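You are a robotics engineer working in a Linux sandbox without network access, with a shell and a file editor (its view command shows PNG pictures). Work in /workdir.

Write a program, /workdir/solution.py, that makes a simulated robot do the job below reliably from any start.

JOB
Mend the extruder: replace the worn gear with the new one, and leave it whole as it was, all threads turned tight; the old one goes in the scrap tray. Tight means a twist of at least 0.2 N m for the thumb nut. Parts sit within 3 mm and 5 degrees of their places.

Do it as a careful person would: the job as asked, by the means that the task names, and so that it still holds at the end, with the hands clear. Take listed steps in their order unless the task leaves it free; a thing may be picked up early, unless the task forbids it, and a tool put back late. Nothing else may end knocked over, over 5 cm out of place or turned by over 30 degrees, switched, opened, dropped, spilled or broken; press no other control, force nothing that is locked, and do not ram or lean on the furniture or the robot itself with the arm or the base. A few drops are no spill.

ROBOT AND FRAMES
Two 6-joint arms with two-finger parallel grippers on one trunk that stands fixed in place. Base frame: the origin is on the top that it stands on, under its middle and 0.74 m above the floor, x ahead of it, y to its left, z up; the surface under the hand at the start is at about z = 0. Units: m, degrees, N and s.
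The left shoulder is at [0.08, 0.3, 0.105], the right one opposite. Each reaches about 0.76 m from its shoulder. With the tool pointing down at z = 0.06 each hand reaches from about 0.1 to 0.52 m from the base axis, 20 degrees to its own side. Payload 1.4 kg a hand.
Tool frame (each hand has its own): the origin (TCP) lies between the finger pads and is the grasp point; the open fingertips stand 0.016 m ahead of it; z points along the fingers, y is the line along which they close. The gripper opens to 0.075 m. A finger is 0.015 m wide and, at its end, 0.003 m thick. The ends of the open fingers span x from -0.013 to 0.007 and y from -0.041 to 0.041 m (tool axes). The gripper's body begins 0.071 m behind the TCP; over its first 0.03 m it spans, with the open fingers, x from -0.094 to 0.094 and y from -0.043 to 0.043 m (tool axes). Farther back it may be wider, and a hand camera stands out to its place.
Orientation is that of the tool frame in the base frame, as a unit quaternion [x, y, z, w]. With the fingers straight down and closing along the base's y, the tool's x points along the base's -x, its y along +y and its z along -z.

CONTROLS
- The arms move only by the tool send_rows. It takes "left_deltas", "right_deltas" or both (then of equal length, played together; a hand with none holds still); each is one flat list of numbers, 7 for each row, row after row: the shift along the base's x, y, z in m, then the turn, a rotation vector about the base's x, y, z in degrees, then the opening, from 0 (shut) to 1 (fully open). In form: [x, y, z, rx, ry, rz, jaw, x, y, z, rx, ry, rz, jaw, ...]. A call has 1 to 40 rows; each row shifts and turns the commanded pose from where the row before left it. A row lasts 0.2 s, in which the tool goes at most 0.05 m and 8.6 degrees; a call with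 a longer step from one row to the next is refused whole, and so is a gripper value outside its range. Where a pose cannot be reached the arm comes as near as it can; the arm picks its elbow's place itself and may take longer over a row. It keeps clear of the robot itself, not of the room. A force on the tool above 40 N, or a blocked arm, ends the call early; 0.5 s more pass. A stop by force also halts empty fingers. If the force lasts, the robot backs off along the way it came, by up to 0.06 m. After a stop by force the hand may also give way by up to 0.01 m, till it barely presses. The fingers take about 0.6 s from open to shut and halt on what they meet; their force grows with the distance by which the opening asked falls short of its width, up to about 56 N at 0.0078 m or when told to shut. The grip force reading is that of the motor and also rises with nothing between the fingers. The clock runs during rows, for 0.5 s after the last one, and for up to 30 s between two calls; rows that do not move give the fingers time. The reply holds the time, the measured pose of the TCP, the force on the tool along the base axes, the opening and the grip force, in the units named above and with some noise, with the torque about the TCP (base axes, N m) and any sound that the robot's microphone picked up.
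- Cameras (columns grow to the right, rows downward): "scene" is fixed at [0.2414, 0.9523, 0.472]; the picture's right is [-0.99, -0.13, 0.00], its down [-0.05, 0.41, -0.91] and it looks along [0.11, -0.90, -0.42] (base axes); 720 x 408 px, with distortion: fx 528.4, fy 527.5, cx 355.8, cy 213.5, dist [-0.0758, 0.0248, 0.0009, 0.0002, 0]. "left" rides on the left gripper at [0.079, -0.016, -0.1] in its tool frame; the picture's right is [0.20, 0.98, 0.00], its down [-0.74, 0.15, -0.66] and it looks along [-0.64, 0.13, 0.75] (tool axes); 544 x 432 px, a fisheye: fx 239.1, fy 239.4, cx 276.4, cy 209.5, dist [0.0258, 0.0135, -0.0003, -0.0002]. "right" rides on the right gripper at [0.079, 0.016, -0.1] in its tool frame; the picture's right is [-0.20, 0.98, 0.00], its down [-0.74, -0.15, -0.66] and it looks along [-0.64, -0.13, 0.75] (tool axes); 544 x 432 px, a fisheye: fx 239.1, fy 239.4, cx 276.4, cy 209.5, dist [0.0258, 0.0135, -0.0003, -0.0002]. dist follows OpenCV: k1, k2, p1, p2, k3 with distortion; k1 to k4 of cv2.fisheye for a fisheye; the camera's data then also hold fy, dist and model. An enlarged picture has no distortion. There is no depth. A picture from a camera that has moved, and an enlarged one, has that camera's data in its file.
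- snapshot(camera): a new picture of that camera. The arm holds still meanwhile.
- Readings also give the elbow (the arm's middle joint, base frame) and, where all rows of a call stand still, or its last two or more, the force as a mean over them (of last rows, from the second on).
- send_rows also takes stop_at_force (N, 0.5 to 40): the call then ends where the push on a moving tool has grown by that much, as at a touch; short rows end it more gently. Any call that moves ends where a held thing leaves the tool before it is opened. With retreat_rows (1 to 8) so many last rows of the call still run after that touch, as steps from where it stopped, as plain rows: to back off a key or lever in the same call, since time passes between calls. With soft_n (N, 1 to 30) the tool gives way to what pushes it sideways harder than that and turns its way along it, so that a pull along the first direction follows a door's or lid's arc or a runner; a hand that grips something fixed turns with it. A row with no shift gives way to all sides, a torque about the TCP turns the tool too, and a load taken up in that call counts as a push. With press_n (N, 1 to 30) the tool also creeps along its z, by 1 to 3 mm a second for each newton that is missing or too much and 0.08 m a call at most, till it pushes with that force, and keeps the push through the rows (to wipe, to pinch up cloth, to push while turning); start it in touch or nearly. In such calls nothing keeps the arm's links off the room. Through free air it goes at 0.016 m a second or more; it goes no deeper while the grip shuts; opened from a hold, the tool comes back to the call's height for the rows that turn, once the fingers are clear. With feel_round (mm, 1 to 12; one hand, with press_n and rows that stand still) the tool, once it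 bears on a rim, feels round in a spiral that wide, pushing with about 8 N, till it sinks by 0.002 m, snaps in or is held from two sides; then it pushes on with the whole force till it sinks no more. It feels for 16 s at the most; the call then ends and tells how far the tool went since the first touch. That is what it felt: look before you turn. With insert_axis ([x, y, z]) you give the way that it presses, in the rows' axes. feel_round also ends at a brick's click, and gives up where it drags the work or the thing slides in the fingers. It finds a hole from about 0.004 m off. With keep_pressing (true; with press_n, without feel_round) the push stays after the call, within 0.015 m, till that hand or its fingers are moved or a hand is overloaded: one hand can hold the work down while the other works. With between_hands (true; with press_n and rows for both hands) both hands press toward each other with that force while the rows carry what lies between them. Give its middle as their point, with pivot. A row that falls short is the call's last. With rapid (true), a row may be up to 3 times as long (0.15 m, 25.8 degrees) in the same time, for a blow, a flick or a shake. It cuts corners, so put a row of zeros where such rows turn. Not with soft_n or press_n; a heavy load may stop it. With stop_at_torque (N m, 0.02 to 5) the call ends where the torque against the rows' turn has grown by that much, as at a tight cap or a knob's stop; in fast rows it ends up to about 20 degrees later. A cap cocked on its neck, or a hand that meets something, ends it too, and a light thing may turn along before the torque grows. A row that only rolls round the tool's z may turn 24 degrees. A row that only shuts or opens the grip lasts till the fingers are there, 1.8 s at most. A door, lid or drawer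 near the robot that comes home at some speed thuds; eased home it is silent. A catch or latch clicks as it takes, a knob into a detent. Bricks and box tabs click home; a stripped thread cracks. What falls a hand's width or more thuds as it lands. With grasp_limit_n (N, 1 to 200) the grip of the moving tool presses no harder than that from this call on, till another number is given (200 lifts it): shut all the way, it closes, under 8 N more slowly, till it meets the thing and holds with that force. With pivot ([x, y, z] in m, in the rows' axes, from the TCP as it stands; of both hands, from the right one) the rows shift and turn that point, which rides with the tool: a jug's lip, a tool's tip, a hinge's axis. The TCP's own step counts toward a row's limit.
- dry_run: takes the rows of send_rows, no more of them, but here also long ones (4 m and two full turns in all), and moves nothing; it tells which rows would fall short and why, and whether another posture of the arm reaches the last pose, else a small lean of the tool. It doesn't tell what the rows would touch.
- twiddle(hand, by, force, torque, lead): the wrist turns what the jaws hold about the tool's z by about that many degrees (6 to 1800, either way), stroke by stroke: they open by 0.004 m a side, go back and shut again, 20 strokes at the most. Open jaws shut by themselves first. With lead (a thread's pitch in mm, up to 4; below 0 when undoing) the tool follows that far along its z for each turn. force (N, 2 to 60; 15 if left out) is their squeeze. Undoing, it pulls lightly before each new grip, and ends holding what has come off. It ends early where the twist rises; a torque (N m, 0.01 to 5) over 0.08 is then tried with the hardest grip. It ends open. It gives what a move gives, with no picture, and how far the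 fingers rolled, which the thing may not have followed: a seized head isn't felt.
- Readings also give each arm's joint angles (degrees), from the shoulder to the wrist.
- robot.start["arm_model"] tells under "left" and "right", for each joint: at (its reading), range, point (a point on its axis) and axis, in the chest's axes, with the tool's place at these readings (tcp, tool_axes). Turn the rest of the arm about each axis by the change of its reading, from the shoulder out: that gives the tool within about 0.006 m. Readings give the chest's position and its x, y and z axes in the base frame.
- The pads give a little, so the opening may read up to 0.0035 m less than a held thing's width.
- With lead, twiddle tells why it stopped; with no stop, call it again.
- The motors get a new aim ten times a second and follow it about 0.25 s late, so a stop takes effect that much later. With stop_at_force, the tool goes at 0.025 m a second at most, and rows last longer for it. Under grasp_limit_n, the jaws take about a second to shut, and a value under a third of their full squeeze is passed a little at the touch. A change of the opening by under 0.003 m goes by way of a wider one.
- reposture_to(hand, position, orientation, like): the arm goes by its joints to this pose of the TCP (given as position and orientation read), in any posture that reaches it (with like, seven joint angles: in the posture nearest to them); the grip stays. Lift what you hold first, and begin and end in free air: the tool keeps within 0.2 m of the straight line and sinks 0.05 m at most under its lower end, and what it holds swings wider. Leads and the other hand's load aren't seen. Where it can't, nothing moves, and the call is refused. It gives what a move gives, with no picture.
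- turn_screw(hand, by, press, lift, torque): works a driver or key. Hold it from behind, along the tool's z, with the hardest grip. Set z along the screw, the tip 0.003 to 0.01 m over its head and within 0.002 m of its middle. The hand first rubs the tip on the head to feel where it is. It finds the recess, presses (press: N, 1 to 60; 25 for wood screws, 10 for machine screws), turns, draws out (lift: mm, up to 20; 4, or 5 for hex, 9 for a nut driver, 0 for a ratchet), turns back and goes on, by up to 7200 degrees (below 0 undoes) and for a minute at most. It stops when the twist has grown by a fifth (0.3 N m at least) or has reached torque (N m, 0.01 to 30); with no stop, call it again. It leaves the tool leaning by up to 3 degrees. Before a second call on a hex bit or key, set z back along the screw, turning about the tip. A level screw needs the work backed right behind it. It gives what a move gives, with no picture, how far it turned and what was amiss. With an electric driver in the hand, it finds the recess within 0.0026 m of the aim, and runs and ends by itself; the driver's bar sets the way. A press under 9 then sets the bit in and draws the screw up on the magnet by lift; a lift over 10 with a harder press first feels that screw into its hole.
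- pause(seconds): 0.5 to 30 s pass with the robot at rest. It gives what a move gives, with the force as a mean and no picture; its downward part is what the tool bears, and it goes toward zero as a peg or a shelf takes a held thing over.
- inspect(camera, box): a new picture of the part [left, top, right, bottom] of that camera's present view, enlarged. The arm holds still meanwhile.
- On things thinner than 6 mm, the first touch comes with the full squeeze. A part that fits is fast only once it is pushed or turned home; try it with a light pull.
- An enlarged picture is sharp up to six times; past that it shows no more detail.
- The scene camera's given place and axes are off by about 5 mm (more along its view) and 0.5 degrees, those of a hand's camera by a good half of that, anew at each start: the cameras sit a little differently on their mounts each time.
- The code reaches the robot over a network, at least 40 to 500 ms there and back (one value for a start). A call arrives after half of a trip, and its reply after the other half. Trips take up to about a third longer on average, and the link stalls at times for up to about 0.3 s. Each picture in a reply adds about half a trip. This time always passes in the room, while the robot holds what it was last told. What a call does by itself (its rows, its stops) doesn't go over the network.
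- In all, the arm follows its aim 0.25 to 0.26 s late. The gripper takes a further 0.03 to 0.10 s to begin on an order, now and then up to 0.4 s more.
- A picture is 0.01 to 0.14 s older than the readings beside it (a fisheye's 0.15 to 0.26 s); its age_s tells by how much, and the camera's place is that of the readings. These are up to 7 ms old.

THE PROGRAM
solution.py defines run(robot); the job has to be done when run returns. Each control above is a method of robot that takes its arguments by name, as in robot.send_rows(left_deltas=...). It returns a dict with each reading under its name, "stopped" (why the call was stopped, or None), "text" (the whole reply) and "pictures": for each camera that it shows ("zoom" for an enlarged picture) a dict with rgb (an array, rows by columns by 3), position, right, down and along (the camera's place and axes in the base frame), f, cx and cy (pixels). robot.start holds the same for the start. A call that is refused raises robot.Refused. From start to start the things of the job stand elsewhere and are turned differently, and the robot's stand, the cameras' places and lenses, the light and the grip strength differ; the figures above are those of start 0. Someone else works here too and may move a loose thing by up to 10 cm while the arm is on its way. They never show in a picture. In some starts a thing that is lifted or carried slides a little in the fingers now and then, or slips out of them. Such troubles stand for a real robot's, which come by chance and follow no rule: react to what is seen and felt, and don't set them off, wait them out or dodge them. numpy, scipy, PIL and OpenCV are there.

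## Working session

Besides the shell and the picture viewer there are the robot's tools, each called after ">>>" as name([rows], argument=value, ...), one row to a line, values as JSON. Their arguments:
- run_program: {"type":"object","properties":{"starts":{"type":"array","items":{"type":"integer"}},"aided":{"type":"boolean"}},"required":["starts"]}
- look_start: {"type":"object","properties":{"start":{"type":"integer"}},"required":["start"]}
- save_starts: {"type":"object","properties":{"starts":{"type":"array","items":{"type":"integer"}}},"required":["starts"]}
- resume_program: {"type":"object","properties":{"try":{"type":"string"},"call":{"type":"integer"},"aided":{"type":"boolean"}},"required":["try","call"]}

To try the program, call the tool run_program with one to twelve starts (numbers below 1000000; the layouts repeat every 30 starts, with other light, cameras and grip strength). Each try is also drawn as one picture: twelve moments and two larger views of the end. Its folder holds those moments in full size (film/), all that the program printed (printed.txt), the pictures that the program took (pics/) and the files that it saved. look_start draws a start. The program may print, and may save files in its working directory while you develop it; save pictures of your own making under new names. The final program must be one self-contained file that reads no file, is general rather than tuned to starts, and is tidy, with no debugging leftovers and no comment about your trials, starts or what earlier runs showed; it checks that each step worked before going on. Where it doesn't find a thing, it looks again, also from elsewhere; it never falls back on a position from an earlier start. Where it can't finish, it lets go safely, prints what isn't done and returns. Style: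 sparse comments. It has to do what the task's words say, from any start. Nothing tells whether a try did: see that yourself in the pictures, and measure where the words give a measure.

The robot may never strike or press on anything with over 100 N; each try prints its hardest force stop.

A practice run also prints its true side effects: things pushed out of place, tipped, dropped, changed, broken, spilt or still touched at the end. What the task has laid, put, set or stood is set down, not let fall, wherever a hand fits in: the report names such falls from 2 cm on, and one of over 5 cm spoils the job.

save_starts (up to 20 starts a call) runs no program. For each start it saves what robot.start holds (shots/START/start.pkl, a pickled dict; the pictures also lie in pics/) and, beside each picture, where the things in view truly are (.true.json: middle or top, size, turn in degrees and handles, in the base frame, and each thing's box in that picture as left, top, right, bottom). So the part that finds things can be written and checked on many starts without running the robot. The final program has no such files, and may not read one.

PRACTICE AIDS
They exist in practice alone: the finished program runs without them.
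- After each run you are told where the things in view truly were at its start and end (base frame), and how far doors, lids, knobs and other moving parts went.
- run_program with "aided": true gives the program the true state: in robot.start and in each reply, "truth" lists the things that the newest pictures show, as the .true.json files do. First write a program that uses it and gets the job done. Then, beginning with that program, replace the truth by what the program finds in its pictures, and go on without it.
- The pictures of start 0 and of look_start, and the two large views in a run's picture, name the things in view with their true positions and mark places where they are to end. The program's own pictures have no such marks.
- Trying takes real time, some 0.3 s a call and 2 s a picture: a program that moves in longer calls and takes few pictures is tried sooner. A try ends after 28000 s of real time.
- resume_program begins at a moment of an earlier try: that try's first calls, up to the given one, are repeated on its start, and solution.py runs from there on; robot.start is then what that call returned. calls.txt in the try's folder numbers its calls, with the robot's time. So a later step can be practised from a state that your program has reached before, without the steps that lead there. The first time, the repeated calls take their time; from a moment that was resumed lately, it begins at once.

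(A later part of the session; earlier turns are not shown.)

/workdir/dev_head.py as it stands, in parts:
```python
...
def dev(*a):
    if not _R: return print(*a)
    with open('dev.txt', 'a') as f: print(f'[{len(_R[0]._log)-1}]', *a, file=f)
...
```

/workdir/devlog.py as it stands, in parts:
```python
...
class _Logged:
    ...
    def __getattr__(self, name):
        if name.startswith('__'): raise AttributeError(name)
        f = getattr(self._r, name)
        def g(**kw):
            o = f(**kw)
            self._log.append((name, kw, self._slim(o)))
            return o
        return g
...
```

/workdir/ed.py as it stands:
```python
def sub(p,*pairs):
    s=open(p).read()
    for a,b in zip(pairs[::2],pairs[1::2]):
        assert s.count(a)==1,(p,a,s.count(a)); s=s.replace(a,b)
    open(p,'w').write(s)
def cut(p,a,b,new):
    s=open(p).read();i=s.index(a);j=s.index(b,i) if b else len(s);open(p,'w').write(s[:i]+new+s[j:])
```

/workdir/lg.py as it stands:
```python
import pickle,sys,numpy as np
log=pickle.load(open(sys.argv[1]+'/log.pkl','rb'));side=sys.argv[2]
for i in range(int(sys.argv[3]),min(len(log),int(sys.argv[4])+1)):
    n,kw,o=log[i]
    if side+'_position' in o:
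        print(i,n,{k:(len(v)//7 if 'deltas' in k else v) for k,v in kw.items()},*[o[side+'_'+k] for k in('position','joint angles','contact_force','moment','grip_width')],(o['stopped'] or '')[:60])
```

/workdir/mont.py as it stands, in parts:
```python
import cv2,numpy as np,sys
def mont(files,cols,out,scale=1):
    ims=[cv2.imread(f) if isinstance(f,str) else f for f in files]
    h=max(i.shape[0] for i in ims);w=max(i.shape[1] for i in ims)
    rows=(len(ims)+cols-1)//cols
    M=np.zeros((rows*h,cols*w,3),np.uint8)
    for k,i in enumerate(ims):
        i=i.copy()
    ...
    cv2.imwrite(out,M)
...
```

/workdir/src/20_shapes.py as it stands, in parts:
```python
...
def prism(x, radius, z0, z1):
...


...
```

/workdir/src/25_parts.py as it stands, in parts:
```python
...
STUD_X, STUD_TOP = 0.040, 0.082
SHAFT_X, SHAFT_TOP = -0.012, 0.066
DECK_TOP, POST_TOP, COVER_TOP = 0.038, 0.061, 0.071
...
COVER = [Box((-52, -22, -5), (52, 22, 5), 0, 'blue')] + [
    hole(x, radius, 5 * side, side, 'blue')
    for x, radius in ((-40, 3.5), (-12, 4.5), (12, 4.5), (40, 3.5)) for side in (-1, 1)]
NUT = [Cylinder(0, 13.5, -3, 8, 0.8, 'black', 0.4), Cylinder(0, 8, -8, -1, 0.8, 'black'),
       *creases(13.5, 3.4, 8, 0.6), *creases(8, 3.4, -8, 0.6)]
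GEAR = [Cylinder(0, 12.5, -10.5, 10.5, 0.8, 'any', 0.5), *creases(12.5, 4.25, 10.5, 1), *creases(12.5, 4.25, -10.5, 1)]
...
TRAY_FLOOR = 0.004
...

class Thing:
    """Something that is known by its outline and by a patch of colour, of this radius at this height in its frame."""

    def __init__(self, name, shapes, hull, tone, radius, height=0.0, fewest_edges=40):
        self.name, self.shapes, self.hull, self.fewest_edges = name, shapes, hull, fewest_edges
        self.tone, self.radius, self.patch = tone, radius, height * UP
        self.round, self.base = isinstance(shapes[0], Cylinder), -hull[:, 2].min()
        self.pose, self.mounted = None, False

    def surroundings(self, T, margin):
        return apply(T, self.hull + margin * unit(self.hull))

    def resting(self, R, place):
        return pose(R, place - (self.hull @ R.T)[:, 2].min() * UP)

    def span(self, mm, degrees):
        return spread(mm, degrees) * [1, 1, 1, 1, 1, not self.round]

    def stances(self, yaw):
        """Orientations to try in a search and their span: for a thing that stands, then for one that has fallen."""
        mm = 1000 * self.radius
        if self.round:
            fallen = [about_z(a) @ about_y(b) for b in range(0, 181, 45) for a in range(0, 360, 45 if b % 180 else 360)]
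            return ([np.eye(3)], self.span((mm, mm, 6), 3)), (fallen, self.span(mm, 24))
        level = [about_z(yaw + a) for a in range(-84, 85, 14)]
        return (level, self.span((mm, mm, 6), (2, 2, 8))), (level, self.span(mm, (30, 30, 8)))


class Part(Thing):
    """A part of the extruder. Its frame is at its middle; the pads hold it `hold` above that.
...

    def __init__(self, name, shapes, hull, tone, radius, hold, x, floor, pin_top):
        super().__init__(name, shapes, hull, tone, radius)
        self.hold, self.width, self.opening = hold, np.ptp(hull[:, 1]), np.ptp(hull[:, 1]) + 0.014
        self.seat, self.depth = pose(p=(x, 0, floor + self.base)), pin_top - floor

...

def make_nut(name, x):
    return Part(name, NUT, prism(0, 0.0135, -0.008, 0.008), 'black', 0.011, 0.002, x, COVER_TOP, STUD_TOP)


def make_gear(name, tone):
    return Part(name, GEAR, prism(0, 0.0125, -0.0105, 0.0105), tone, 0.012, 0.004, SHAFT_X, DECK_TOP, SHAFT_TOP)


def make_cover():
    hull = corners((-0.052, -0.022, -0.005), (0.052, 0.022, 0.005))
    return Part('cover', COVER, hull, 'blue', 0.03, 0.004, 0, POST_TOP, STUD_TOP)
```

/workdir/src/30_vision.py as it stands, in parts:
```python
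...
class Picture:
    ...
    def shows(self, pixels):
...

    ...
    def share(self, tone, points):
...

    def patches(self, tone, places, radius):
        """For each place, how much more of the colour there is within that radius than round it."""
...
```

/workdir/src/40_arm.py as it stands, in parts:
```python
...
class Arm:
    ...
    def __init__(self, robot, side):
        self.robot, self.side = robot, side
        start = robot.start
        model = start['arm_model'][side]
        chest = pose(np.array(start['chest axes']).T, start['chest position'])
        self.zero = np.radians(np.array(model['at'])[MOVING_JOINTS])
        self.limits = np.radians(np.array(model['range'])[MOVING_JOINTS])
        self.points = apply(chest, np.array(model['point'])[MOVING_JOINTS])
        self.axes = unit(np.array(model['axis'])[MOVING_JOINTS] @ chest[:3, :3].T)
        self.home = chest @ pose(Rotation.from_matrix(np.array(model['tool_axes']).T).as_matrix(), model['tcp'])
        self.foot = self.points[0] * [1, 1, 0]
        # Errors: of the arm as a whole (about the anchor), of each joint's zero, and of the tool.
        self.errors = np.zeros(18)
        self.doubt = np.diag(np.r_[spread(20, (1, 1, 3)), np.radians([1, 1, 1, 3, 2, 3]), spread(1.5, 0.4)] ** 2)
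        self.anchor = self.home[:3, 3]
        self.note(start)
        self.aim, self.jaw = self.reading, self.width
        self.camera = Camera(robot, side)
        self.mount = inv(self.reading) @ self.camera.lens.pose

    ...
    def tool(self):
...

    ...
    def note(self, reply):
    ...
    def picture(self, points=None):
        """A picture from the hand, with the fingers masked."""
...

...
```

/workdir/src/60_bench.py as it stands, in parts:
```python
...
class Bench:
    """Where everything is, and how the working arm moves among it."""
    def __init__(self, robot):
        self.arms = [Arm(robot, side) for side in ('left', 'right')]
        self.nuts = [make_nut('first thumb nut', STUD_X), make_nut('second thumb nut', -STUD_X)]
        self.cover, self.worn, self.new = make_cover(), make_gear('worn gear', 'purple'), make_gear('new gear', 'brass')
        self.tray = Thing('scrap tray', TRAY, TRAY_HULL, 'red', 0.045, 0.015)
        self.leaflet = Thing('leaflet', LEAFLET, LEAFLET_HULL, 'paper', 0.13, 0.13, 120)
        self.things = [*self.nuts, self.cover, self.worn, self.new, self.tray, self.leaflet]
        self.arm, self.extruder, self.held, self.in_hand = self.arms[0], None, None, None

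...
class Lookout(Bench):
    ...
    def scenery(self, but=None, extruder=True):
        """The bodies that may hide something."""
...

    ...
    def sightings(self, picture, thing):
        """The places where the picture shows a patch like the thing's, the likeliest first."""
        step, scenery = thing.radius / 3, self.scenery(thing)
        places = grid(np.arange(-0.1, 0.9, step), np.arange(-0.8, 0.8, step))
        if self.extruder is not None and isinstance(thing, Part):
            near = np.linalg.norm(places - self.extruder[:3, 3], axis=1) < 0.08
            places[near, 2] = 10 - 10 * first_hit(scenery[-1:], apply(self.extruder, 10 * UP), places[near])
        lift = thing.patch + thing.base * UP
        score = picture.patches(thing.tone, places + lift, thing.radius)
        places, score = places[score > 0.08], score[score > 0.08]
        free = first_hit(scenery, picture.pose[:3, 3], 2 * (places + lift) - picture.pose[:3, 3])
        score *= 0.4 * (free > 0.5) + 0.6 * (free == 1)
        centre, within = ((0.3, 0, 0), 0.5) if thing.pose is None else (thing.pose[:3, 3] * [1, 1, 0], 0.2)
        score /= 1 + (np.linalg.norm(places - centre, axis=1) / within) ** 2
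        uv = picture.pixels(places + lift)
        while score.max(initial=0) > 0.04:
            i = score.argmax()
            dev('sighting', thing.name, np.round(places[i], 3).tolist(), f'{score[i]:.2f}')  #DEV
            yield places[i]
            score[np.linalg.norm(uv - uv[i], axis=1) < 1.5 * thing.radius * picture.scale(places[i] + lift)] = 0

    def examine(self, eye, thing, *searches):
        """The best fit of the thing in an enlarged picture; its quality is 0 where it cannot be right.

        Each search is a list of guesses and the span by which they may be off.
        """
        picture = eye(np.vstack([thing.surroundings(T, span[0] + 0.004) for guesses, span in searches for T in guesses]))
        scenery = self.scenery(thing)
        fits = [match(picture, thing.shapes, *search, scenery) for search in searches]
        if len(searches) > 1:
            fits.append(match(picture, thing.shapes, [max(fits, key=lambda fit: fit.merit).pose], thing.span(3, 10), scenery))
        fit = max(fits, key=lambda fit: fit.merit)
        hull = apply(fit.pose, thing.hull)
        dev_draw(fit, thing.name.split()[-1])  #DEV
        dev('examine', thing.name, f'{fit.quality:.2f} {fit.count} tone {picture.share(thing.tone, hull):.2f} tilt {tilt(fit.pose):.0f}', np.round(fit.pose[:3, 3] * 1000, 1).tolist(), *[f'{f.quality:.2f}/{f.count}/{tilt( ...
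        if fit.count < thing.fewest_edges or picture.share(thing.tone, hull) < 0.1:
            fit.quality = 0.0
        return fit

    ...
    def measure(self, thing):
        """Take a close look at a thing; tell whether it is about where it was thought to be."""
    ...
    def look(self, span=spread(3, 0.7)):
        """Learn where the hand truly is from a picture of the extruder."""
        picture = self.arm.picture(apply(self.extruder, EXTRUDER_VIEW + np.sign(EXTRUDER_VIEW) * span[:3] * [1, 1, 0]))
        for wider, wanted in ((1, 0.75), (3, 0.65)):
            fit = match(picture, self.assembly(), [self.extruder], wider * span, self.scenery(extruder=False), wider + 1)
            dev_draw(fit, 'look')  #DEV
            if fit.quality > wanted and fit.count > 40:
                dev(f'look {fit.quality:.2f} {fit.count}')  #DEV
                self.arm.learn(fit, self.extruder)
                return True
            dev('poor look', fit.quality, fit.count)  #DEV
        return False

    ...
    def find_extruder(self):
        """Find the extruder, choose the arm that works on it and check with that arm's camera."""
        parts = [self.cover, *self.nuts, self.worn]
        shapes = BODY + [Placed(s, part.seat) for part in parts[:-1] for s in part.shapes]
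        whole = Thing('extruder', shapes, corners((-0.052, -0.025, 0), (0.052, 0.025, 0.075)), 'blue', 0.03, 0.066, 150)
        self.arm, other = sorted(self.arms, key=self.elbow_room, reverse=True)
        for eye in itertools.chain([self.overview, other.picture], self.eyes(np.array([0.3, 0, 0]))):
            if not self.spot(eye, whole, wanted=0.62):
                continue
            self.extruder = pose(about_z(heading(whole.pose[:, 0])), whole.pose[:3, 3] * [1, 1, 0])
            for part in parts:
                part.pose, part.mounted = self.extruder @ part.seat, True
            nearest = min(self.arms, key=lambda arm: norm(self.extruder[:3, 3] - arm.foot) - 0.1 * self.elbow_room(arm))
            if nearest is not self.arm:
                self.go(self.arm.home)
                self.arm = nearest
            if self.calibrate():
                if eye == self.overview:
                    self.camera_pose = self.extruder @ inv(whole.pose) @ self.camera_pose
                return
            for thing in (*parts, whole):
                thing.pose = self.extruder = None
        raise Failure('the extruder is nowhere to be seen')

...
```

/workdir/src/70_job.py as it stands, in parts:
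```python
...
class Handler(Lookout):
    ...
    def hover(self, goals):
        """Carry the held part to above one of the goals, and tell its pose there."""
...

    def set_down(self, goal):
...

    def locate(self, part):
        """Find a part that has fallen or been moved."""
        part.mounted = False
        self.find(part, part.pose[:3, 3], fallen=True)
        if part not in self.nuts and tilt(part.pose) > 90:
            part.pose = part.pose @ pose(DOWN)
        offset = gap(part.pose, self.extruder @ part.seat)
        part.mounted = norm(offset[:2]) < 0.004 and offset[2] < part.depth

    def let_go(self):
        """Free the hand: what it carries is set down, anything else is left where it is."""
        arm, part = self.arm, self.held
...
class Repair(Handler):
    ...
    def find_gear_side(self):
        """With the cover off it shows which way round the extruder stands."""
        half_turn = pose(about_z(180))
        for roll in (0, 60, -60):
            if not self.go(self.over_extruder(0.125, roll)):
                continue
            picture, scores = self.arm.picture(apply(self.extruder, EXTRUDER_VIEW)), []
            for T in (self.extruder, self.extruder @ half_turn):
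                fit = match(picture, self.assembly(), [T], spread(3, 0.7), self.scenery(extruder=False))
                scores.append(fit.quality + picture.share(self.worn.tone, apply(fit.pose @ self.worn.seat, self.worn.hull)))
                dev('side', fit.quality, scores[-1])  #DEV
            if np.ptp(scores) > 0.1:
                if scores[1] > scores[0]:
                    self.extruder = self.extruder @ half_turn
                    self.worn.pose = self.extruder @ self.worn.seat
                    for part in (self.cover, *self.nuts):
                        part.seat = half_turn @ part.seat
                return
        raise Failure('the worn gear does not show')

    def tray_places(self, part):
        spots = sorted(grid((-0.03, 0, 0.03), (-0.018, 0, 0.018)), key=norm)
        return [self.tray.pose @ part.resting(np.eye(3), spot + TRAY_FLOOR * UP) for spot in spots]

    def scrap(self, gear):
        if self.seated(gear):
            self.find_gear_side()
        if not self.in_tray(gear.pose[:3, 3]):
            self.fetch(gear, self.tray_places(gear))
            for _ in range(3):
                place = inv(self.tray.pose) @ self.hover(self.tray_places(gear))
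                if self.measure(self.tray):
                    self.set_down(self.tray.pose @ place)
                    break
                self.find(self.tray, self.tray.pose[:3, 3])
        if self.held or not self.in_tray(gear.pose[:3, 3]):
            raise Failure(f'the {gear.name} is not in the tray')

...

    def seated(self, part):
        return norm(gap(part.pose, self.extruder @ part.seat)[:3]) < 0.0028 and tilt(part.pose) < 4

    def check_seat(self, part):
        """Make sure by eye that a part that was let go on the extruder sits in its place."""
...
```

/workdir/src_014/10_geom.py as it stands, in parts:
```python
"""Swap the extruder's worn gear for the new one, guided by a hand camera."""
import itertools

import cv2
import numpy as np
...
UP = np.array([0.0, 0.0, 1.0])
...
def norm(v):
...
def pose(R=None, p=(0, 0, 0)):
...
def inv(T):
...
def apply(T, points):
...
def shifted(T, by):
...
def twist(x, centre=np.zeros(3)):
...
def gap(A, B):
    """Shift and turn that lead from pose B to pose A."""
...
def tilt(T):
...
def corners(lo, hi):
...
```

View /workdir/v/a.jpg

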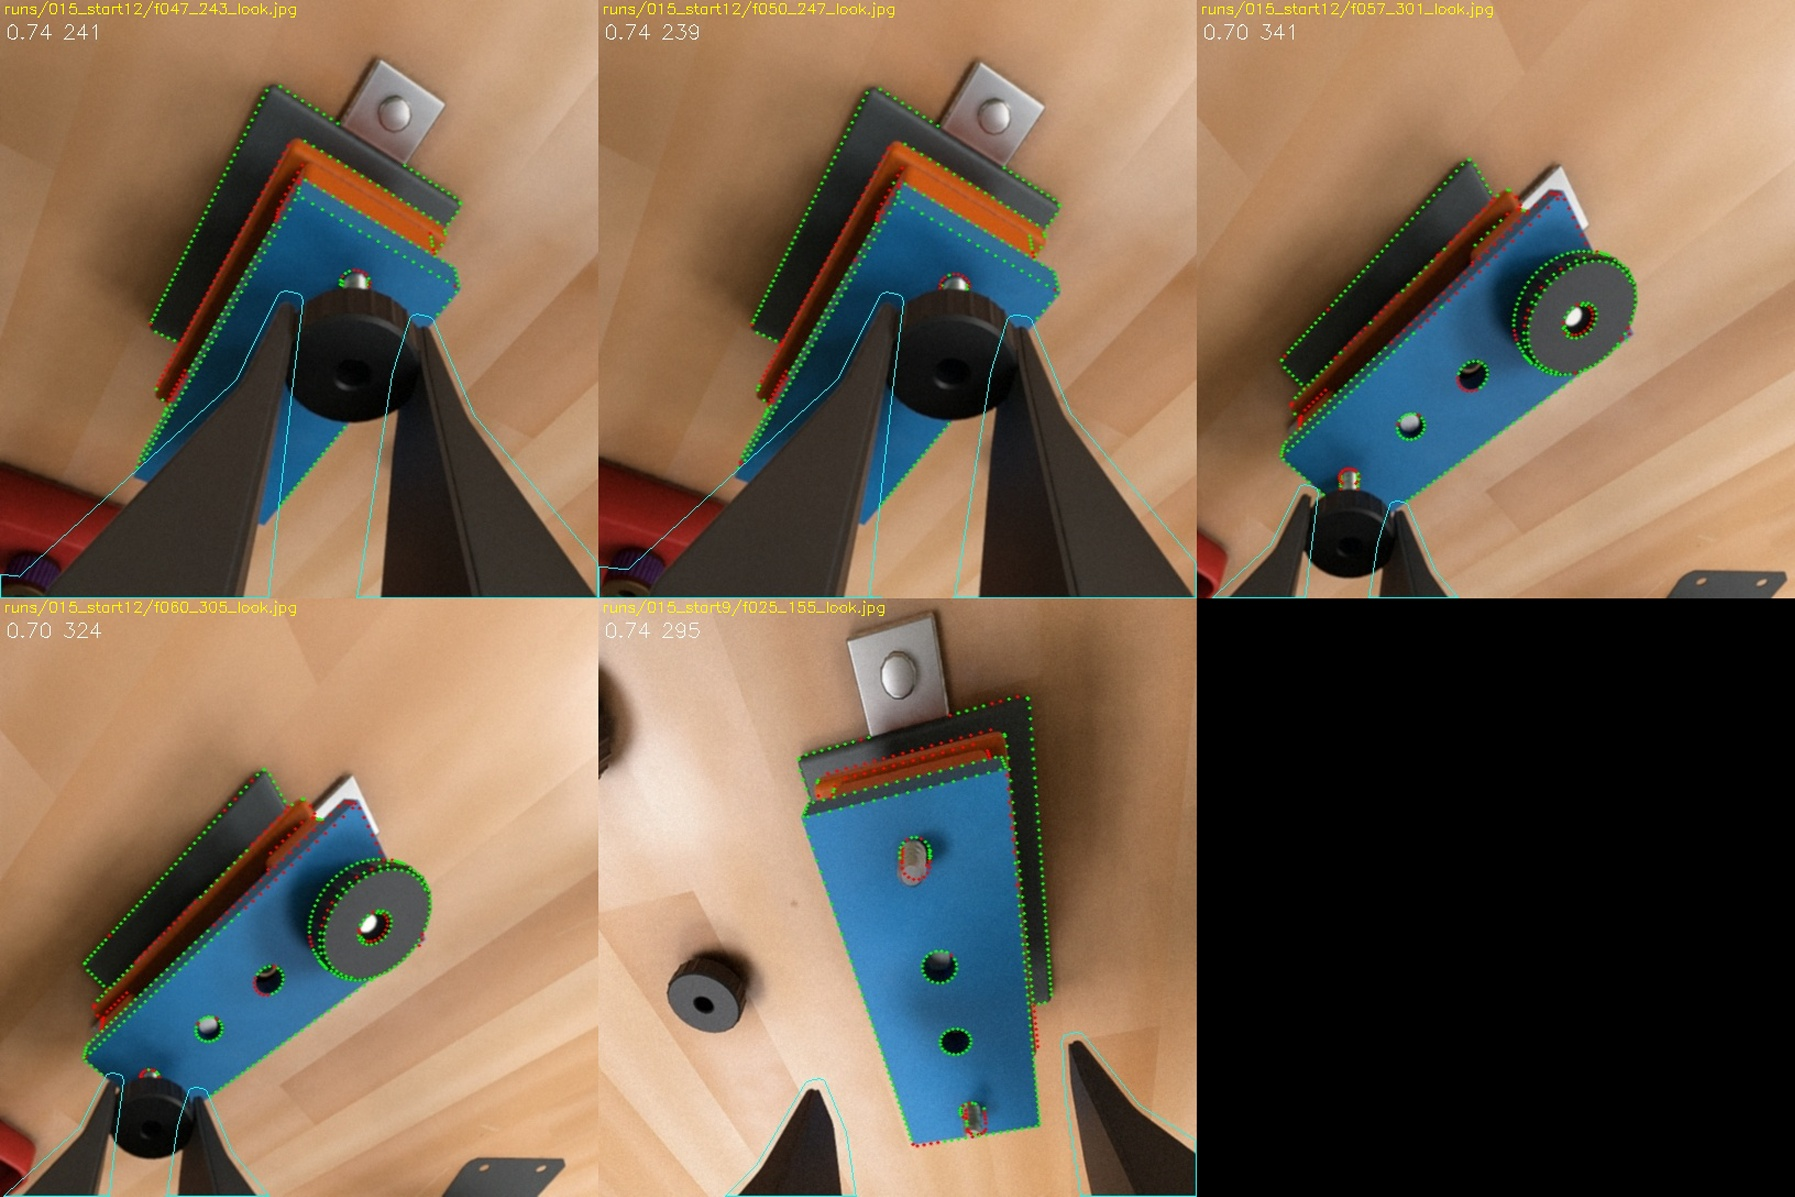

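```bash
cd /workdir && cat > e.py <<'E'
exec(open('ed.py').read())
sub('src/40_arm.py',"        self.points = apply(chest","""        # With the elbow straighter than this, the joints' friction reads as a large force.
        self.limits[2, 0] = np.radians(36)
        self.points = apply(chest""")
sub('src/25_parts.py','''    """Something that is known by its outline and by a patch of colour, of this radius at this height in its frame."""

    def __init__(self, name, shapes, hull, tone, radius, height=0.0, fewest_edges=40):
        self.name, self.shapes, self.hull, self.fewest_edges = name, shapes, hull, fewest_edges
        self.tone, self.radius, self.patch = tone, radius, height * UP
''','''    """Something that is known by its outline and its colour."""

    def __init__(self, name, shapes, hull, looks):
        self.name, self.shapes, self.hull, self.looks = name, shapes, hull, looks
''',
"class Thing:","""class Looks(NamedTuple):
    \"\"\"The patch of colour by which a thing is sighted, and how much colour and outline a true find shows.\"\"\"
    tone: str
    radius: float
    least_colour: float
    least_edges: int
    height: float = 0.0


class Thing:""",
"1000 * self.radius","1000 * self.looks.radius",
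"""hull, tone, radius, hold, x, floor, pin_top):
        super().__init__(name, shapes, hull, tone, radius)""","""hull, looks, hold, x, floor, pin_top):
        super().__init__(name, shapes, hull, looks)""")
cut('src/25_parts.py','def make_nut',None,'''def make_nut(name, x):
    hull = prism(0, 0.0135, -0.008, 0.008)
    return Part(name, NUT, hull, Looks('black', 0.011, 0.6, 45), 0.002, x, COVER_TOP, STUD_TOP)


def make_gear(name, tone, least_colour):
    hull = prism(0, 0.0125, -0.0105, 0.0105)
    return Part(name, GEAR, hull, Looks(tone, 0.012, least_colour, 45), 0.004, SHAFT_X, DECK_TOP, SHAFT_TOP)


def make_cover():
    hull = corners((-0.052, -0.022, -0.005), (0.052, 0.022, 0.005))
    return Part('cover', COVER, hull, Looks('blue', 0.03, 0.5, 80), 0.004, 0, POST_TOP, STUD_TOP)


''')
sub('src/10_geom.py','import itertools\n','import itertools\nfrom typing import NamedTuple\n')
sub('src/60_bench.py',"""        self.cover, self.worn, self.new = make_cover(), make_gear('worn gear', 'purple'), make_gear('new gear', 'brass')
""","""        self.cover = make_cover()
        self.worn, self.new = make_gear('worn gear', 'purple', 0.01), make_gear('new gear', 'brass', 0.12)
""","'red', 0.045, 0.015)","Looks('red', 0.045, 0.5, 70, 0.015))","'paper', 0.13, 0.13, 120)","Looks('paper', 0.13, 0.15, 120, 0.13))",
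"""        whole = Thing('extruder', shapes, corners((-0.052, -0.025, 0), (0.052, 0.025, 0.075)), 'blue', 0.03, 0.066, 150)""",
"""        hull = corners((-0.052, -0.025, 0), (0.052, 0.025, 0.075))
        whole = Thing('extruder', shapes, hull, Looks('blue', 0.03, 0.1, 150, 0.066))""",
"step, scenery = thing.radius / 3, self.scenery(thing)","looks, scenery = thing.looks, self.scenery(thing)",
"np.arange(-0.1, 0.9, step), np.arange(-0.8, 0.8, step))","np.arange(-0.1, 0.9, looks.radius / 3), np.arange(-0.8, 0.8, looks.radius / 3))",
"thing.patch + thing.base * UP","(looks.height + thing.base) * UP",
"picture.patches(thing.tone, places + lift, thing.radius)","picture.patches(looks.tone, places + lift, looks.radius)",
"1.5 * thing.radius","1.5 * looks.radius",
"tone {picture.share(thing.tone, hull):.2f}","tone {picture.share(looks.tone, hull):.2f}",
"        hull = apply(fit.pose, thing.hull)\n","        hull, looks = apply(fit.pose, thing.hull), thing.looks\n",
"        if fit.count < thing.fewest_edges or picture.share(thing.tone, hull) < 0.1:\n",
"""        sunk = hull[:, 2].min() < (-0.04 if self.extruder is None else -0.018)
        if sunk or fit.count < looks.least_edges or picture.share(looks.tone, hull) < looks.least_colour:
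""","(3, 0.65))","(3, 0.6))")
sub('src/70_job.py',"self.worn.tone","'purple'",
"""                place = inv(self.tray.pose) @ self.hover(self.tray_places(gear))
                if self.measure(self.tray):
                    self.set_down(self.tray.pose @ place)
""","""                place = shifted(self.hover(self.tray_places(gear)), -self.tray.pose[:3, 3])
                if self.measure(self.tray):
                    self.set_down(shifted(place, self.tray.pose[:3, 3]))
""",
"[self.tray.pose @ part.resting(np.eye(3), spot + TRAY_FLOOR * UP) for spot in spots]","[part.resting(np.eye(3), apply(self.tray.pose, spot + TRAY_FLOOR * UP)) for spot in spots]",
"""        part.mounted = norm(offset[:2]) < 0.004 and offset[2] < part.depth
""","""        part.mounted = norm(offset[:2]) < 0.004 and offset[2] < part.depth
        if self.seated(part) and part not in self.nuts:
            part.pose = self.extruder @ part.seat
""",
"""    def seated(self, part):
        return norm(gap(part.pose, self.extruder @ part.seat)[:3]) < 0.0028 and tilt(part.pose) < 4

""","",
"    def locate(self","""    def seated(self, part):
        return norm(gap(part.pose, self.extruder @ part.seat)[:3]) < 0.0028 and tilt(part.pose) < 4

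    def locate(self""")
E
python3 e.py
cat > ex8.py <<'E'
_P, _MAX, _WHICH = 0.35, 3, None
_travel = Bench.travel
_rng, _drops = [], []
def _dropping_travel(self, T):
    arm = self.arm; r = arm.robot
    if not _rng: _rng.append(np.random.default_rng(int(abs(self.extruder[:2, 3].sum()) * 1e7)))
    if not self.held or len(_drops) >= _MAX or _rng[0].random() > _P or norm((T - arm.tool)[:2, 3]) < 0.05 or (_WHICH and _WHICH not in self.held.name):
        return _travel(self, T)
    send = r.__getattr__('send_rows'); key = arm.side + '_deltas'
    def fake(**kw):
        del r.__dict__['send_rows']
        rows = np.array(kw[key]).reshape(-1, 7); k = int(_rng[0].integers(0, max(1, len(rows) - 4)))
        rows = rows[:k + 4]; rows[k:, 6] = (self.held.width + 0.012) / 0.075
        rows = np.vstack([rows, [[0] * 6 + [rows[-1, 6]]] * 2])[:40]
        aim = arm.aim
        for d in rows: aim = twist(np.r_[d[:3], np.radians(d[3:6])], aim[:3, 3]) @ aim
        send(**{key: rows.ravel().tolist()})
        o = dict(send(**{key: [0.0] * 7})); arm.note(o); g = gap(arm.reading, aim)
        send(**{key: [*g[:3], *np.degrees(g[3:]), 0.0]})
        _drops.append(0); dev('DROP', self.held.name, np.round(arm.tool[:3, 3], 3))
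        o['stopped'] = 'test drop of the ' + self.held.name
        return o
    r.__dict__['send_rows'] = fake
    try:
        return _travel(self, T)
    finally:
        r.__dict__.pop('send_rows', None)
Bench.travel = _dropping_travel
E
./build.sh ex8.py
```

```text
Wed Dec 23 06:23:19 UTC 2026
```

>>> run_program(starts=[4,5,6,16,20,23,27,29], aided=true)

```text
start 4: the program ran to its end; ended at 855 s after 348 calls; force stops 0; side effects: none; picture: runs/016_start4/film.png
truly, at the start (base frame, m): new gear middle [0.322, 0.038, 0.011], turned -103.0 degrees; extruder cover middle [0.389, 0.177, 0.066], turned -135.0 degrees; thumb nut middle [0.417, 0.205, 0.079], turned -135.0 degrees; thumb nut middle [0.361, 0.148, 0.079], turned -135.0 degrees; worn gear middle [0.397, 0.185, 0.049], turned -135.0 degrees; scrap tray top [0.566, 0.311, 0.004], turned -135.0 degrees; filament reel middle [0.325, -0.396, 0.033], turned -135.0 degrees; scrap tray middle [0.566, 0.311, 0.015], turned -135.0 degrees; leaflet middle [0.533, -0.032, 0.133], turned -143.0 degrees
truly, at the end (base frame, m): extruder cover middle [0.389, 0.176, 0.066], turned -135.0 degrees; thumb nut middle [0.417, 0.205, 0.079], turned -165.0 degrees; thumb nut middle [0.361, 0.148, 0.079], turned 42.0 degrees; scrap tray top [0.566, 0.311, 0.004], turned -135.0 degrees; filament reel middle [0.325, -0.396, 0.033], turned -135.0 degrees; scrap tray middle [0.566, 0.311, 0.015], turned -135.0 degrees; leaflet middle [0.533, -0.032, 0.133], turned -143.0 degrees
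The extruder is mended.

start 5: the program ran to its end; ended at 866 s after 343 calls; force stops 0; side effects: none; picture: runs/016_start5/film.png
truly, at the start (base frame, m): idler bearing middle [0.379, 0.167, 0.049], turned -135.0 degrees; new gear middle [0.278, 0.192, 0.011], turned 124.0 degrees; extruder cover middle [0.389, 0.177, 0.066], turned -135.0 degrees; thumb nut middle [0.417, 0.205, 0.079], turned -135.0 degrees; thumb nut middle [0.361, 0.148, 0.079], turned -135.0 degrees; worn gear middle [0.397, 0.185, 0.049], turned -135.0 degrees; scrap tray top [0.566, 0.311, 0.004], turned -135.0 degrees; filament reel middle [0.325, -0.396, 0.033], turned -135.0 degrees; scrap tray middle [0.566, 0.311, 0.015], turned -135.0 degrees; leaflet middle [0.583, -0.036, 0.133], turned -151.0 degrees
truly, at the end (base frame, m): idler bearing middle [0.379, 0.167, 0.049], turned -135.0 degrees; new gear middle [0.398, 0.185, 0.049], turned 79.0 degrees; extruder cover middle [0.388, 0.177, 0.066], turned -135.0 degrees; thumb nut middle [0.417, 0.205, 0.079], turned 36.0 degrees; thumb nut middle [0.361, 0.148, 0.079], turned 1.0 degrees; worn gear middle [0.573, 0.311, 0.015], turned -180.0 degrees; scrap tray top [0.567, 0.311, 0.004], turned -135.0 degrees; filament reel middle [0.325, -0.396, 0.033], turned -135.0 degrees; scrap tray middle [0.567, 0.311, 0.015], turned -135.0 degrees; leaflet middle [0.583, -0.036, 0.133], turned -151.0 degrees
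Trying again: the arm was stopped (test drop of the first thumb nut).
Trying again: the arm was stopped (test drop of the second thumb nut).
Trying again: the arm was stopped (test drop of the cover).
The extruder is mended.

start 6: the program ran to its end; ended at 698 s after 268 calls; force stops 0; side effects: none; picture: runs/016_start6/film.png
truly, at the start (base frame, m): new gear middle [0.133, 0.009, 0.011], turned 132.0 degrees; extruder cover middle [0.283, 0.071, 0.066], turned -135.0 degrees; thumb nut middle [0.311, 0.099, 0.079], turned -135.0 degrees; thumb nut middle [0.255, 0.042, 0.079], turned -135.0 degrees; worn gear middle [0.291, 0.079, 0.049], turned -135.0 degrees; scrap tray top [0.388, 0.144, 0.004], turned 101.0 degrees; scrap tray middle [0.388, 0.144, 0.015], turned 101.0 degrees; filament reel middle [0.219, -0.502, 0.033], turned -135.0 degrees; leaflet middle [0.608, -0.105, 0.133], turned -142.0 degrees
truly, at the end (base frame, m): idler bearing middle [0.273, 0.061, 0.049], turned -135.0 degrees; new gear middle [0.292, 0.079, 0.049], turned 69.0 degrees; extruder cover middle [0.269, 0.151, 0.008], turned -118.0 degrees; thumb nut middle [0.185, 0.104, 0.008], turned -132.0 degrees; thumb nut middle [0.232, 0.168, 0.008], turned 58.0 degrees; worn gear middle [0.39, 0.142, 0.015], turned -72.0 degrees; scrap tray top [0.39, 0.145, 0.004], turned 100.0 degrees; scrap tray middle [0.39, 0.145, 0.015], turned 100.0 degrees; filament reel middle [0.219, -0.502, 0.033], turned -135.0 degrees; leaflet middle [0.608, -0.105, 0.133], turned -142.0 degrees
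Trying again: the arm was stopped (test drop of the second thumb nut).
Trying again: the arm was stopped (test drop of the cover).
Trying again: there is no room to grasp the cover.
Trying again: there is no room to grasp the cover.
Trying again: there is no room to grasp the cover.
Trying again: there is no room to grasp the cover.
Trying again: there is no room to grasp the cover.
Trying again: there is no room to grasp the cover.
Trying again: there is no room to grasp the cover.
Giving up: there is no room to grasp the cover. Not done: fit the cover; screw the first thumb nut on tight; screw the second thumb nut on tight.

start 16: the program ran to its end; ended at 664 s after 227 calls; force stops 0; side effects: feeder worn was dropped, not set down; picture: runs/016_start16/film.png
truly, at the start (base frame, m): new gear middle [0.319, -0.281, 0.011], turned 125.0 degrees; extruder cover middle [0.424, -0.212, 0.066], turned -45.0 degrees; thumb nut middle [0.396, -0.184, 0.079], turned -45.0 degrees; thumb nut middle [0.453, -0.24, 0.079], turned -45.0 degrees; scrap tray top [0.29, -0.035, 0.004], turned -45.0 degrees; filament reel middle [0.361, 0.361, 0.033], turned -45.0 degrees; scrap tray middle [0.29, -0.035, 0.015], turned -45.0 degrees; leaflet middle [0.682, -0.078, 0.133], turned -55.0 degrees
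truly, at the end (base frame, m): idler bearing middle [0.434, -0.222, 0.049], turned -45.0 degrees; new gear middle [0.319, -0.281, 0.011], turned 125.0 degrees; extruder cover middle [0.39, -0.435, 0.005], turned -30.0 degrees; thumb nut middle [0.331, -0.248, 0.008], turned 175.0 degrees; thumb nut middle [0.391, -0.311, 0.008], turned -3.0 degrees; worn gear middle [0.35, -0.18, 0.012], turned -28.0 degrees; scrap tray top [0.29, -0.035, 0.004], turned -45.0 degrees; filament reel middle [0.361, 0.361, 0.033], turned -45.0 degrees; scrap tray middle [0.29, -0.035, 0.015], turned -45.0 degrees; leaflet middle [0.682, -0.078, 0.133], turned -55.0 degrees
Trying again: the arm was stopped (test drop of the second thumb nut).
Trying again: the arm was stopped (test drop of the worn gear).
Trying again: the arm was stopped (stopped in row 7 (right hand): the held thing left the tool; the commanded pose is now the measured one).
Trying again: there is no room to grasp the worn gear.
Trying again: there is no room to grasp the worn gear.
Trying again: there is no room to grasp the worn gear.
Trying again: there is no room to grasp the worn gear.
Trying again: there is no room to grasp the worn gear.
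Giving up: there is no room to grasp the worn gear. Not done: put the worn gear in the scrap tray; fit the new gear; fit the cover; screw the first thumb nut on tight; screw the second thumb nut on tight.

start 20: the program ran to its end; ended at 907 s after 357 calls; force stops 0; side effects: none; picture: runs/016_start20/film.png
truly, at the start (base frame, m): new gear middle [0.326, -0.211, 0.011], turned 34.0 degrees; extruder cover middle [0.283, -0.071, 0.066], turned -45.0 degrees; thumb nut middle [0.255, -0.042, 0.079], turned -45.0 degrees; thumb nut middle [0.311, -0.099, 0.079], turned -45.0 degrees; worn gear middle [0.274, -0.062, 0.049], turned -45.0 degrees; leaflet middle [0.461, 0.073, 0.133], turned -46.0 degrees; filament reel middle [0.219, 0.502, 0.033], turned -45.0 degrees; scrap tray middle [0.215, 0.048, 0.015], turned -147.0 degrees; small spool middle [0.339, 0.495, 0.527], turned -45.0 degrees
truly, at the end (base frame, m): new gear middle [0.274, -0.062, 0.049], turned -42.0 degrees; extruder cover middle [0.283, -0.071, 0.066], turned -45.0 degrees; thumb nut middle [0.255, -0.042, 0.079], turned 128.0 degrees; thumb nut middle [0.311, -0.099, 0.079], turned -135.0 degrees; worn gear middle [0.216, 0.049, 0.015], turned 30.0 degrees; leaflet middle [0.461, 0.073, 0.133], turned -46.0 degrees; filament reel middle [0.219, 0.502, 0.033], turned -45.0 degrees; scrap tray middle [0.215, 0.048, 0.015], turned -147.0 degrees; small spool middle [0.339, 0.495, 0.527], turned -45.0 degrees
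Trying again: the first thumb nut is not where it was.
The extruder is mended.

start 23: the program ran to its end; ended at 599 s after 233 calls; force stops 0; side effects: none; picture: runs/016_start23/film.png
truly, at the start (base frame, m): new gear middle [0.194, 0.09, 0.011], turned -88.0 degrees; extruder cover middle [0.354, 0.141, 0.066], turned -135.0 degrees; thumb nut middle [0.382, 0.17, 0.079], turned -135.0 degrees; thumb nut middle [0.325, 0.113, 0.079], turned -135.0 degrees; worn gear middle [0.362, 0.15, 0.049], turned -135.0 degrees; scrap tray top [0.442, 0.227, 0.004], turned -44.0 degrees; scrap tray middle [0.442, 0.227, 0.015], turned -44.0 degrees; filament reel middle [0.29, -0.431, 0.033], turned -135.0 degrees; leaflet middle [0.525, -0.024, 0.133], turned -119.0 degrees
truly, at the end (base frame, m): idler bearing middle [0.344, 0.132, 0.049], turned -135.0 degrees; new gear middle [0.194, 0.09, 0.011], turned -88.0 degrees; extruder cover middle [0.296, 0.319, 0.005], turned 180.0 degrees; thumb nut middle [0.278, 0.021, 0.008], turned -63.0 degrees; thumb nut middle [0.275, 0.199, 0.008], turned 44.0 degrees; worn gear middle [0.412, 0.09, 0.012], turned 37.0 degrees; scrap tray top [0.442, 0.227, 0.004], turned -44.0 degrees; scrap tray middle [0.442, 0.227, 0.015], turned -44.0 degrees; filament reel middle [0.29, -0.431, 0.033], turned -135.0 degrees; leaflet middle [0.525, -0.024, 0.133], turned -119.0 degrees
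Trying again: the arm was stopped (test drop of the worn gear).
Trying again: the arm was stopped (test drop of the worn gear).
Trying again: there is no room to grasp the worn gear.
Trying again: there is no room to grasp the worn gear.
Trying again: there is no room to grasp the worn gear.
Trying again: there is no room to grasp the worn gear.
Trying again: there is no room to grasp the worn gear.
Giving up: there is no room to grasp the worn gear. Not done: put the worn gear in the scrap tray; fit the new gear; fit the cover; screw the first thumb nut on tight; screw the second thumb nut on tight.

start 27: the program ran to its end; ended at 885 s after 347 calls; force stops 0; side effects: none; picture: runs/016_start27/film.png
truly, at the start (base frame, m): new gear middle [0.266, 0.237, 0.011], turned -71.0 degrees; extruder cover middle [0.424, 0.212, 0.066], turned -135.0 degrees; thumb nut middle [0.453, 0.24, 0.079], turned -135.0 degrees; thumb nut middle [0.396, 0.184, 0.079], turned -135.0 degrees; worn gear middle [0.433, 0.221, 0.049], turned -135.0 degrees; scrap tray top [0.601, 0.346, 0.004], turned -135.0 degrees; filament reel middle [0.361, -0.361, 0.033], turned -135.0 degrees; scrap tray middle [0.601, 0.346, 0.015], turned -135.0 degrees; leaflet middle [0.563, -0.008, 0.133], turned -128.0 degrees
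truly, at the end (base frame, m): new gear middle [0.433, 0.221, 0.049], turned -179.0 degrees; extruder cover middle [0.425, 0.212, 0.066], turned -135.0 degrees; thumb nut middle [0.453, 0.24, 0.079], turned -66.0 degrees; thumb nut middle [0.396, 0.184, 0.079], turned 39.0 degrees; worn gear middle [0.604, 0.344, 0.015], turned 165.0 degrees; scrap tray top [0.602, 0.347, 0.004], turned -135.0 degrees; filament reel middle [0.361, -0.361, 0.033], turned -135.0 degrees; scrap tray middle [0.602, 0.347, 0.015], turned -135.0 degrees; leaflet middle [0.563, -0.008, 0.133], turned -128.0 degrees
Trying again: the arm was stopped (test drop of the second thumb nut).
The extruder is mended.

start 29: the program ran to its end; ended at 1055 s after 442 calls; force stops 0; side effects: none; picture: runs/016_start29/film.png
truly, at the start (base frame, m): new gear middle [0.498, -0.324, 0.011], turned 78.0 degrees; extruder cover middle [0.424, -0.212, 0.066], turned -45.0 degrees; thumb nut middle [0.396, -0.184, 0.079], turned -45.0 degrees; thumb nut middle [0.453, -0.24, 0.079], turned -45.0 degrees; worn gear middle [0.416, -0.204, 0.049], turned -45.0 degrees; scrap tray top [0.29, -0.035, 0.004], turned -45.0 degrees; filament reel middle [0.361, 0.361, 0.033], turned -45.0 degrees; scrap tray middle [0.29, -0.035, 0.015], turned -45.0 degrees; leaflet middle [0.675, -0.112, 0.133], turned -58.0 degrees; small spool middle [0.481, 0.354, 0.527], turned -45.0 degrees; small spool middle [0.361, 0.474, 0.527], turned -45.0 degrees
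truly, at the end (base frame, m): new gear middle [0.416, -0.204, 0.049], turned 69.0 degrees; extruder cover middle [0.425, -0.213, 0.066], turned -46.0 degrees; thumb nut middle [0.396, -0.184, 0.079], turned 84.0 degrees; thumb nut middle [0.453, -0.24, 0.079], turned -103.0 degrees; worn gear middle [0.292, -0.035, 0.015], turned 45.0 degrees; scrap tray top [0.29, -0.035, 0.004], turned -45.0 degrees; filament reel middle [0.361, 0.361, 0.033], turned -45.0 degrees; scrap tray middle [0.29, -0.035, 0.015], turned -45.0 degrees; leaflet middle [0.675, -0.112, 0.133], turned -58.0 degrees; small spool middle [0.481, 0.354, 0.527], turned -45.0 degrees; small spool middle [0.361, 0.474, 0.527], turned -45.0 degrees
Trying again: the arm was stopped (test drop of the cover).
Trying again: the arm was stopped (test drop of the new gear).
Trying again: there is no room to grasp the new gear.
Trying again: the new gear lies badly in the fingers.
Trying again: the arm was stopped (test drop of the cover).
Trying again: the first thumb nut is not where it was.
Trying again: the second thumb nut is not where it was.
The extruder is mended.
```

```bash
cd /workdir && for n in 6 16 23 29; do echo == $n; grep -A9 'DROP\|left the tool; the commanded pose is now the measured one)' runs/016_start$n/dev.txt | grep -v 'steer\|learn\|lower\|stopped\|way\|measure' | cut -c1-150; done; python3 mont.py v/a.jpg 3 1.1 $(for n in 6 16 23; do ls runs/016_start$n/f*.jpg | tail -1; done) $(for n in 6 16 23; do ls runs/016_start$n/film/* | tail -1; done)
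```

```text
== 6
[139] DROP second thumb nut [0.19  0.119 0.07 ]
[142] sighting second thumb nut [0.19, 0.124, 0.0] 0.46
[143] examine second thumb nut 0.86 138 tone 0.99 tilt 0 [191.2, 119.5, 9.3] 0.84/135/0 0.86/138/0
[145] examine second thumb nut 0.89 139 tone 0.99 tilt 0 [190.7, 121.1, 8.9] 0.86/135/0 0.89/139/0 0.85/134/0
[145]   truth second thumb nut est-true [ 5.7 17.1  0.9] tilt 0.5 0
[145] STATE 2
[146] plan cover 0 180 5.07 2.1
--
[157] DROP cover [0.303 0.201 0.111]
[160] sighting cover [0.28, 0.16, 0.0] 0.57
[161] examine cover 1.00 247 tone 0.97 tilt 4 [280.9, 162.5, 8.7] 1.00/247/4 1.00/199/5
[163] examine cover 0.99 225 tone 0.95 tilt 5 [279.0, 162.8, 7.9] 0.99/225/5 0.99/225/5 0.99/225/5
[163]   truth cover est-true [10.  11.8 -0.1] tilt 4.9 176
[163] STATE 3
== 16
[124] DROP second thumb nut [ 0.338 -0.211  0.113]
[127] sighting second thumb nut [0.329, -0.254, 0.0] 0.72
[128] examine second thumb nut 0.88 133 tone 0.98 tilt 0 [326.8, -256.4, 8.2] 0.88/133/0 0.73/111/0
[130] examine second thumb nut 0.87 138 tone 0.98 tilt 0 [323.1, -255.4, 7.7] 0.86/137/0 0.87/138/0 0.87/138/0
[130]   truth second thumb nut est-true [-7.9 -7.4 -0.3] tilt 0.4 0
[130] STATE 2
[131] plan cover 0 0 5.11 2.1
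--
[165] DROP worn gear [ 0.348 -0.147  0.136]
[167] sighting worn gear [0.424, 0.3, 0.0] 0.07
[168] examine worn gear 0.32 39 tone 0.49 tilt 43 [425.9, 297.3, 3.8] 0.08/13/3 0.31/38/44
[168] sighting worn gear [0.308, 0.276, 0.0] 0.07
[169] examine worn gear 0.35 43 tone 0.86 tilt 149 [301.3, 277.9, 11.1] 0.29/46/3 0.35/43/149
[169] sighting worn gear [0.396, 0.272, 0.0] 0.06
[170] examine worn gear 0.33 41 tone 0.81 tilt 149 [392.9, 268.9, 7.9] 0.17/27/3 0.32/40/148
[171] sighting worn gear [0.356, -0.156, 0.0] 0.11
--
[186] sighting worn gear [0.348, -0.188, 0.0] 0.56
[187] examine worn gear 0.86 105 tone 0.52 tilt 89 [346.0, -188.7, 12.1] 0.29/44/2 0.86/105/89
[189] examine worn gear 0.88 140 tone 0.42 tilt 90 [343.6, -187.8, 11.7] 0.33/56/2 0.49/59/84 0.88/140/90
[189]   truth worn gear est-true [-6.4 -7.8 -0.3] tilt 90.1 90
[189] plan worn gear False
[190] plan worn gear False
[190] TROUBLE there is no room to grasp the worn gear
[193] sighting worn gear [0.348, -0.184, 0.0] 0.61
== 23
[165] DROP worn gear [0.397 0.186 0.138]
[168] sighting worn gear [0.36, 0.164, 0.037] 0.06
[169] examine worn gear 0.85 106 tone 0.20 tilt 1 [359.5, 152.6, 52.0] 0.85/105/0 0.52/65/103
[171] examine worn gear 0.83 128 tone 0.13 tilt 0 [363.4, 154.9, 48.5] 0.83/128/0 0.63/100/4 0.61/96/4
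[171]   truth worn gear est-true [ 1.4  4.9 -0.5] tilt 0.1 0
[173] side 0.8558052434456929 1.0226922659805926
--
[184] DROP worn gear [0.374 0.162 0.137]
[186] sighting worn gear [0.416, 0.092, 0.0] 0.47
[187] examine worn gear 0.84 133 tone 0.34 tilt 90 [414.9, 95.9, 11.3] 0.29/49/3 0.84/133/90
[189] examine worn gear 0.84 134 tone 0.39 tilt 90 [413.4, 96.5, 11.3] 0.29/49/4 0.83/133/90 0.84/134/90
[189]   truth worn gear est-true [ 1.4  6.5 -0.7] tilt 90.2 90
[189] plan worn gear False
[190] plan worn gear False
== 29
[148] DROP cover [ 0.378 -0.285  0.107]
[151] sighting cover [0.31, -0.33, 0.0] 0.53
[152] examine cover 0.85 230 tone 0.95 tilt 6 [312.2, -345.9, 0.2] 0.85/230/6 0.82/222/7
[154] examine cover 0.99 268 tone 0.93 tilt 0 [311.8, -345.6, 3.5] 0.99/268/0 0.63/172/12 0.99/268/0
[154]   truth cover est-true [-1.2  1.4 -1.5] tilt 0.3 180
[154] STATE 3
--
[187] DROP new gear [ 0.433 -0.217  0.137]
[189] sighting new gear [0.5, -0.332, 0.0] 0.45
[190] examine new gear 0.93 140 tone 0.80 tilt 90 [502.6, -333.4, 11.3] 0.27/44/1 0.93/140/90
[192] examine new gear 0.88 135 tone 0.78 tilt 90 [501.9, -334.2, 11.6] 0.30/49/1 0.87/134/90 0.88/135/90
[192]   truth new gear est-true [-1.1  2.8 -0.4] tilt 90.1 90
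[192] plan new gear False
[193] plan new gear False
--
[273] DROP cover [ 0.385 -0.275  0.119]
[276] sighting cover [0.33, -0.32, 0.0] 0.56
[277] examine cover 0.96 262 tone 0.91 tilt 0 [334.5, -325.0, 4.5] 0.96/262/0 0.60/164/18
[279] examine cover 0.81 221 tone 0.96 tilt 6 [334.8, -326.3, 1.0] 0.81/221/6 0.80/217/8 0.79/214/7
[279] plan cover 8 0 4.62 2.05
[282] examine cover 1.00 225 tone 0.92 tilt 0 [333.4, -326.1, 4.8]
```

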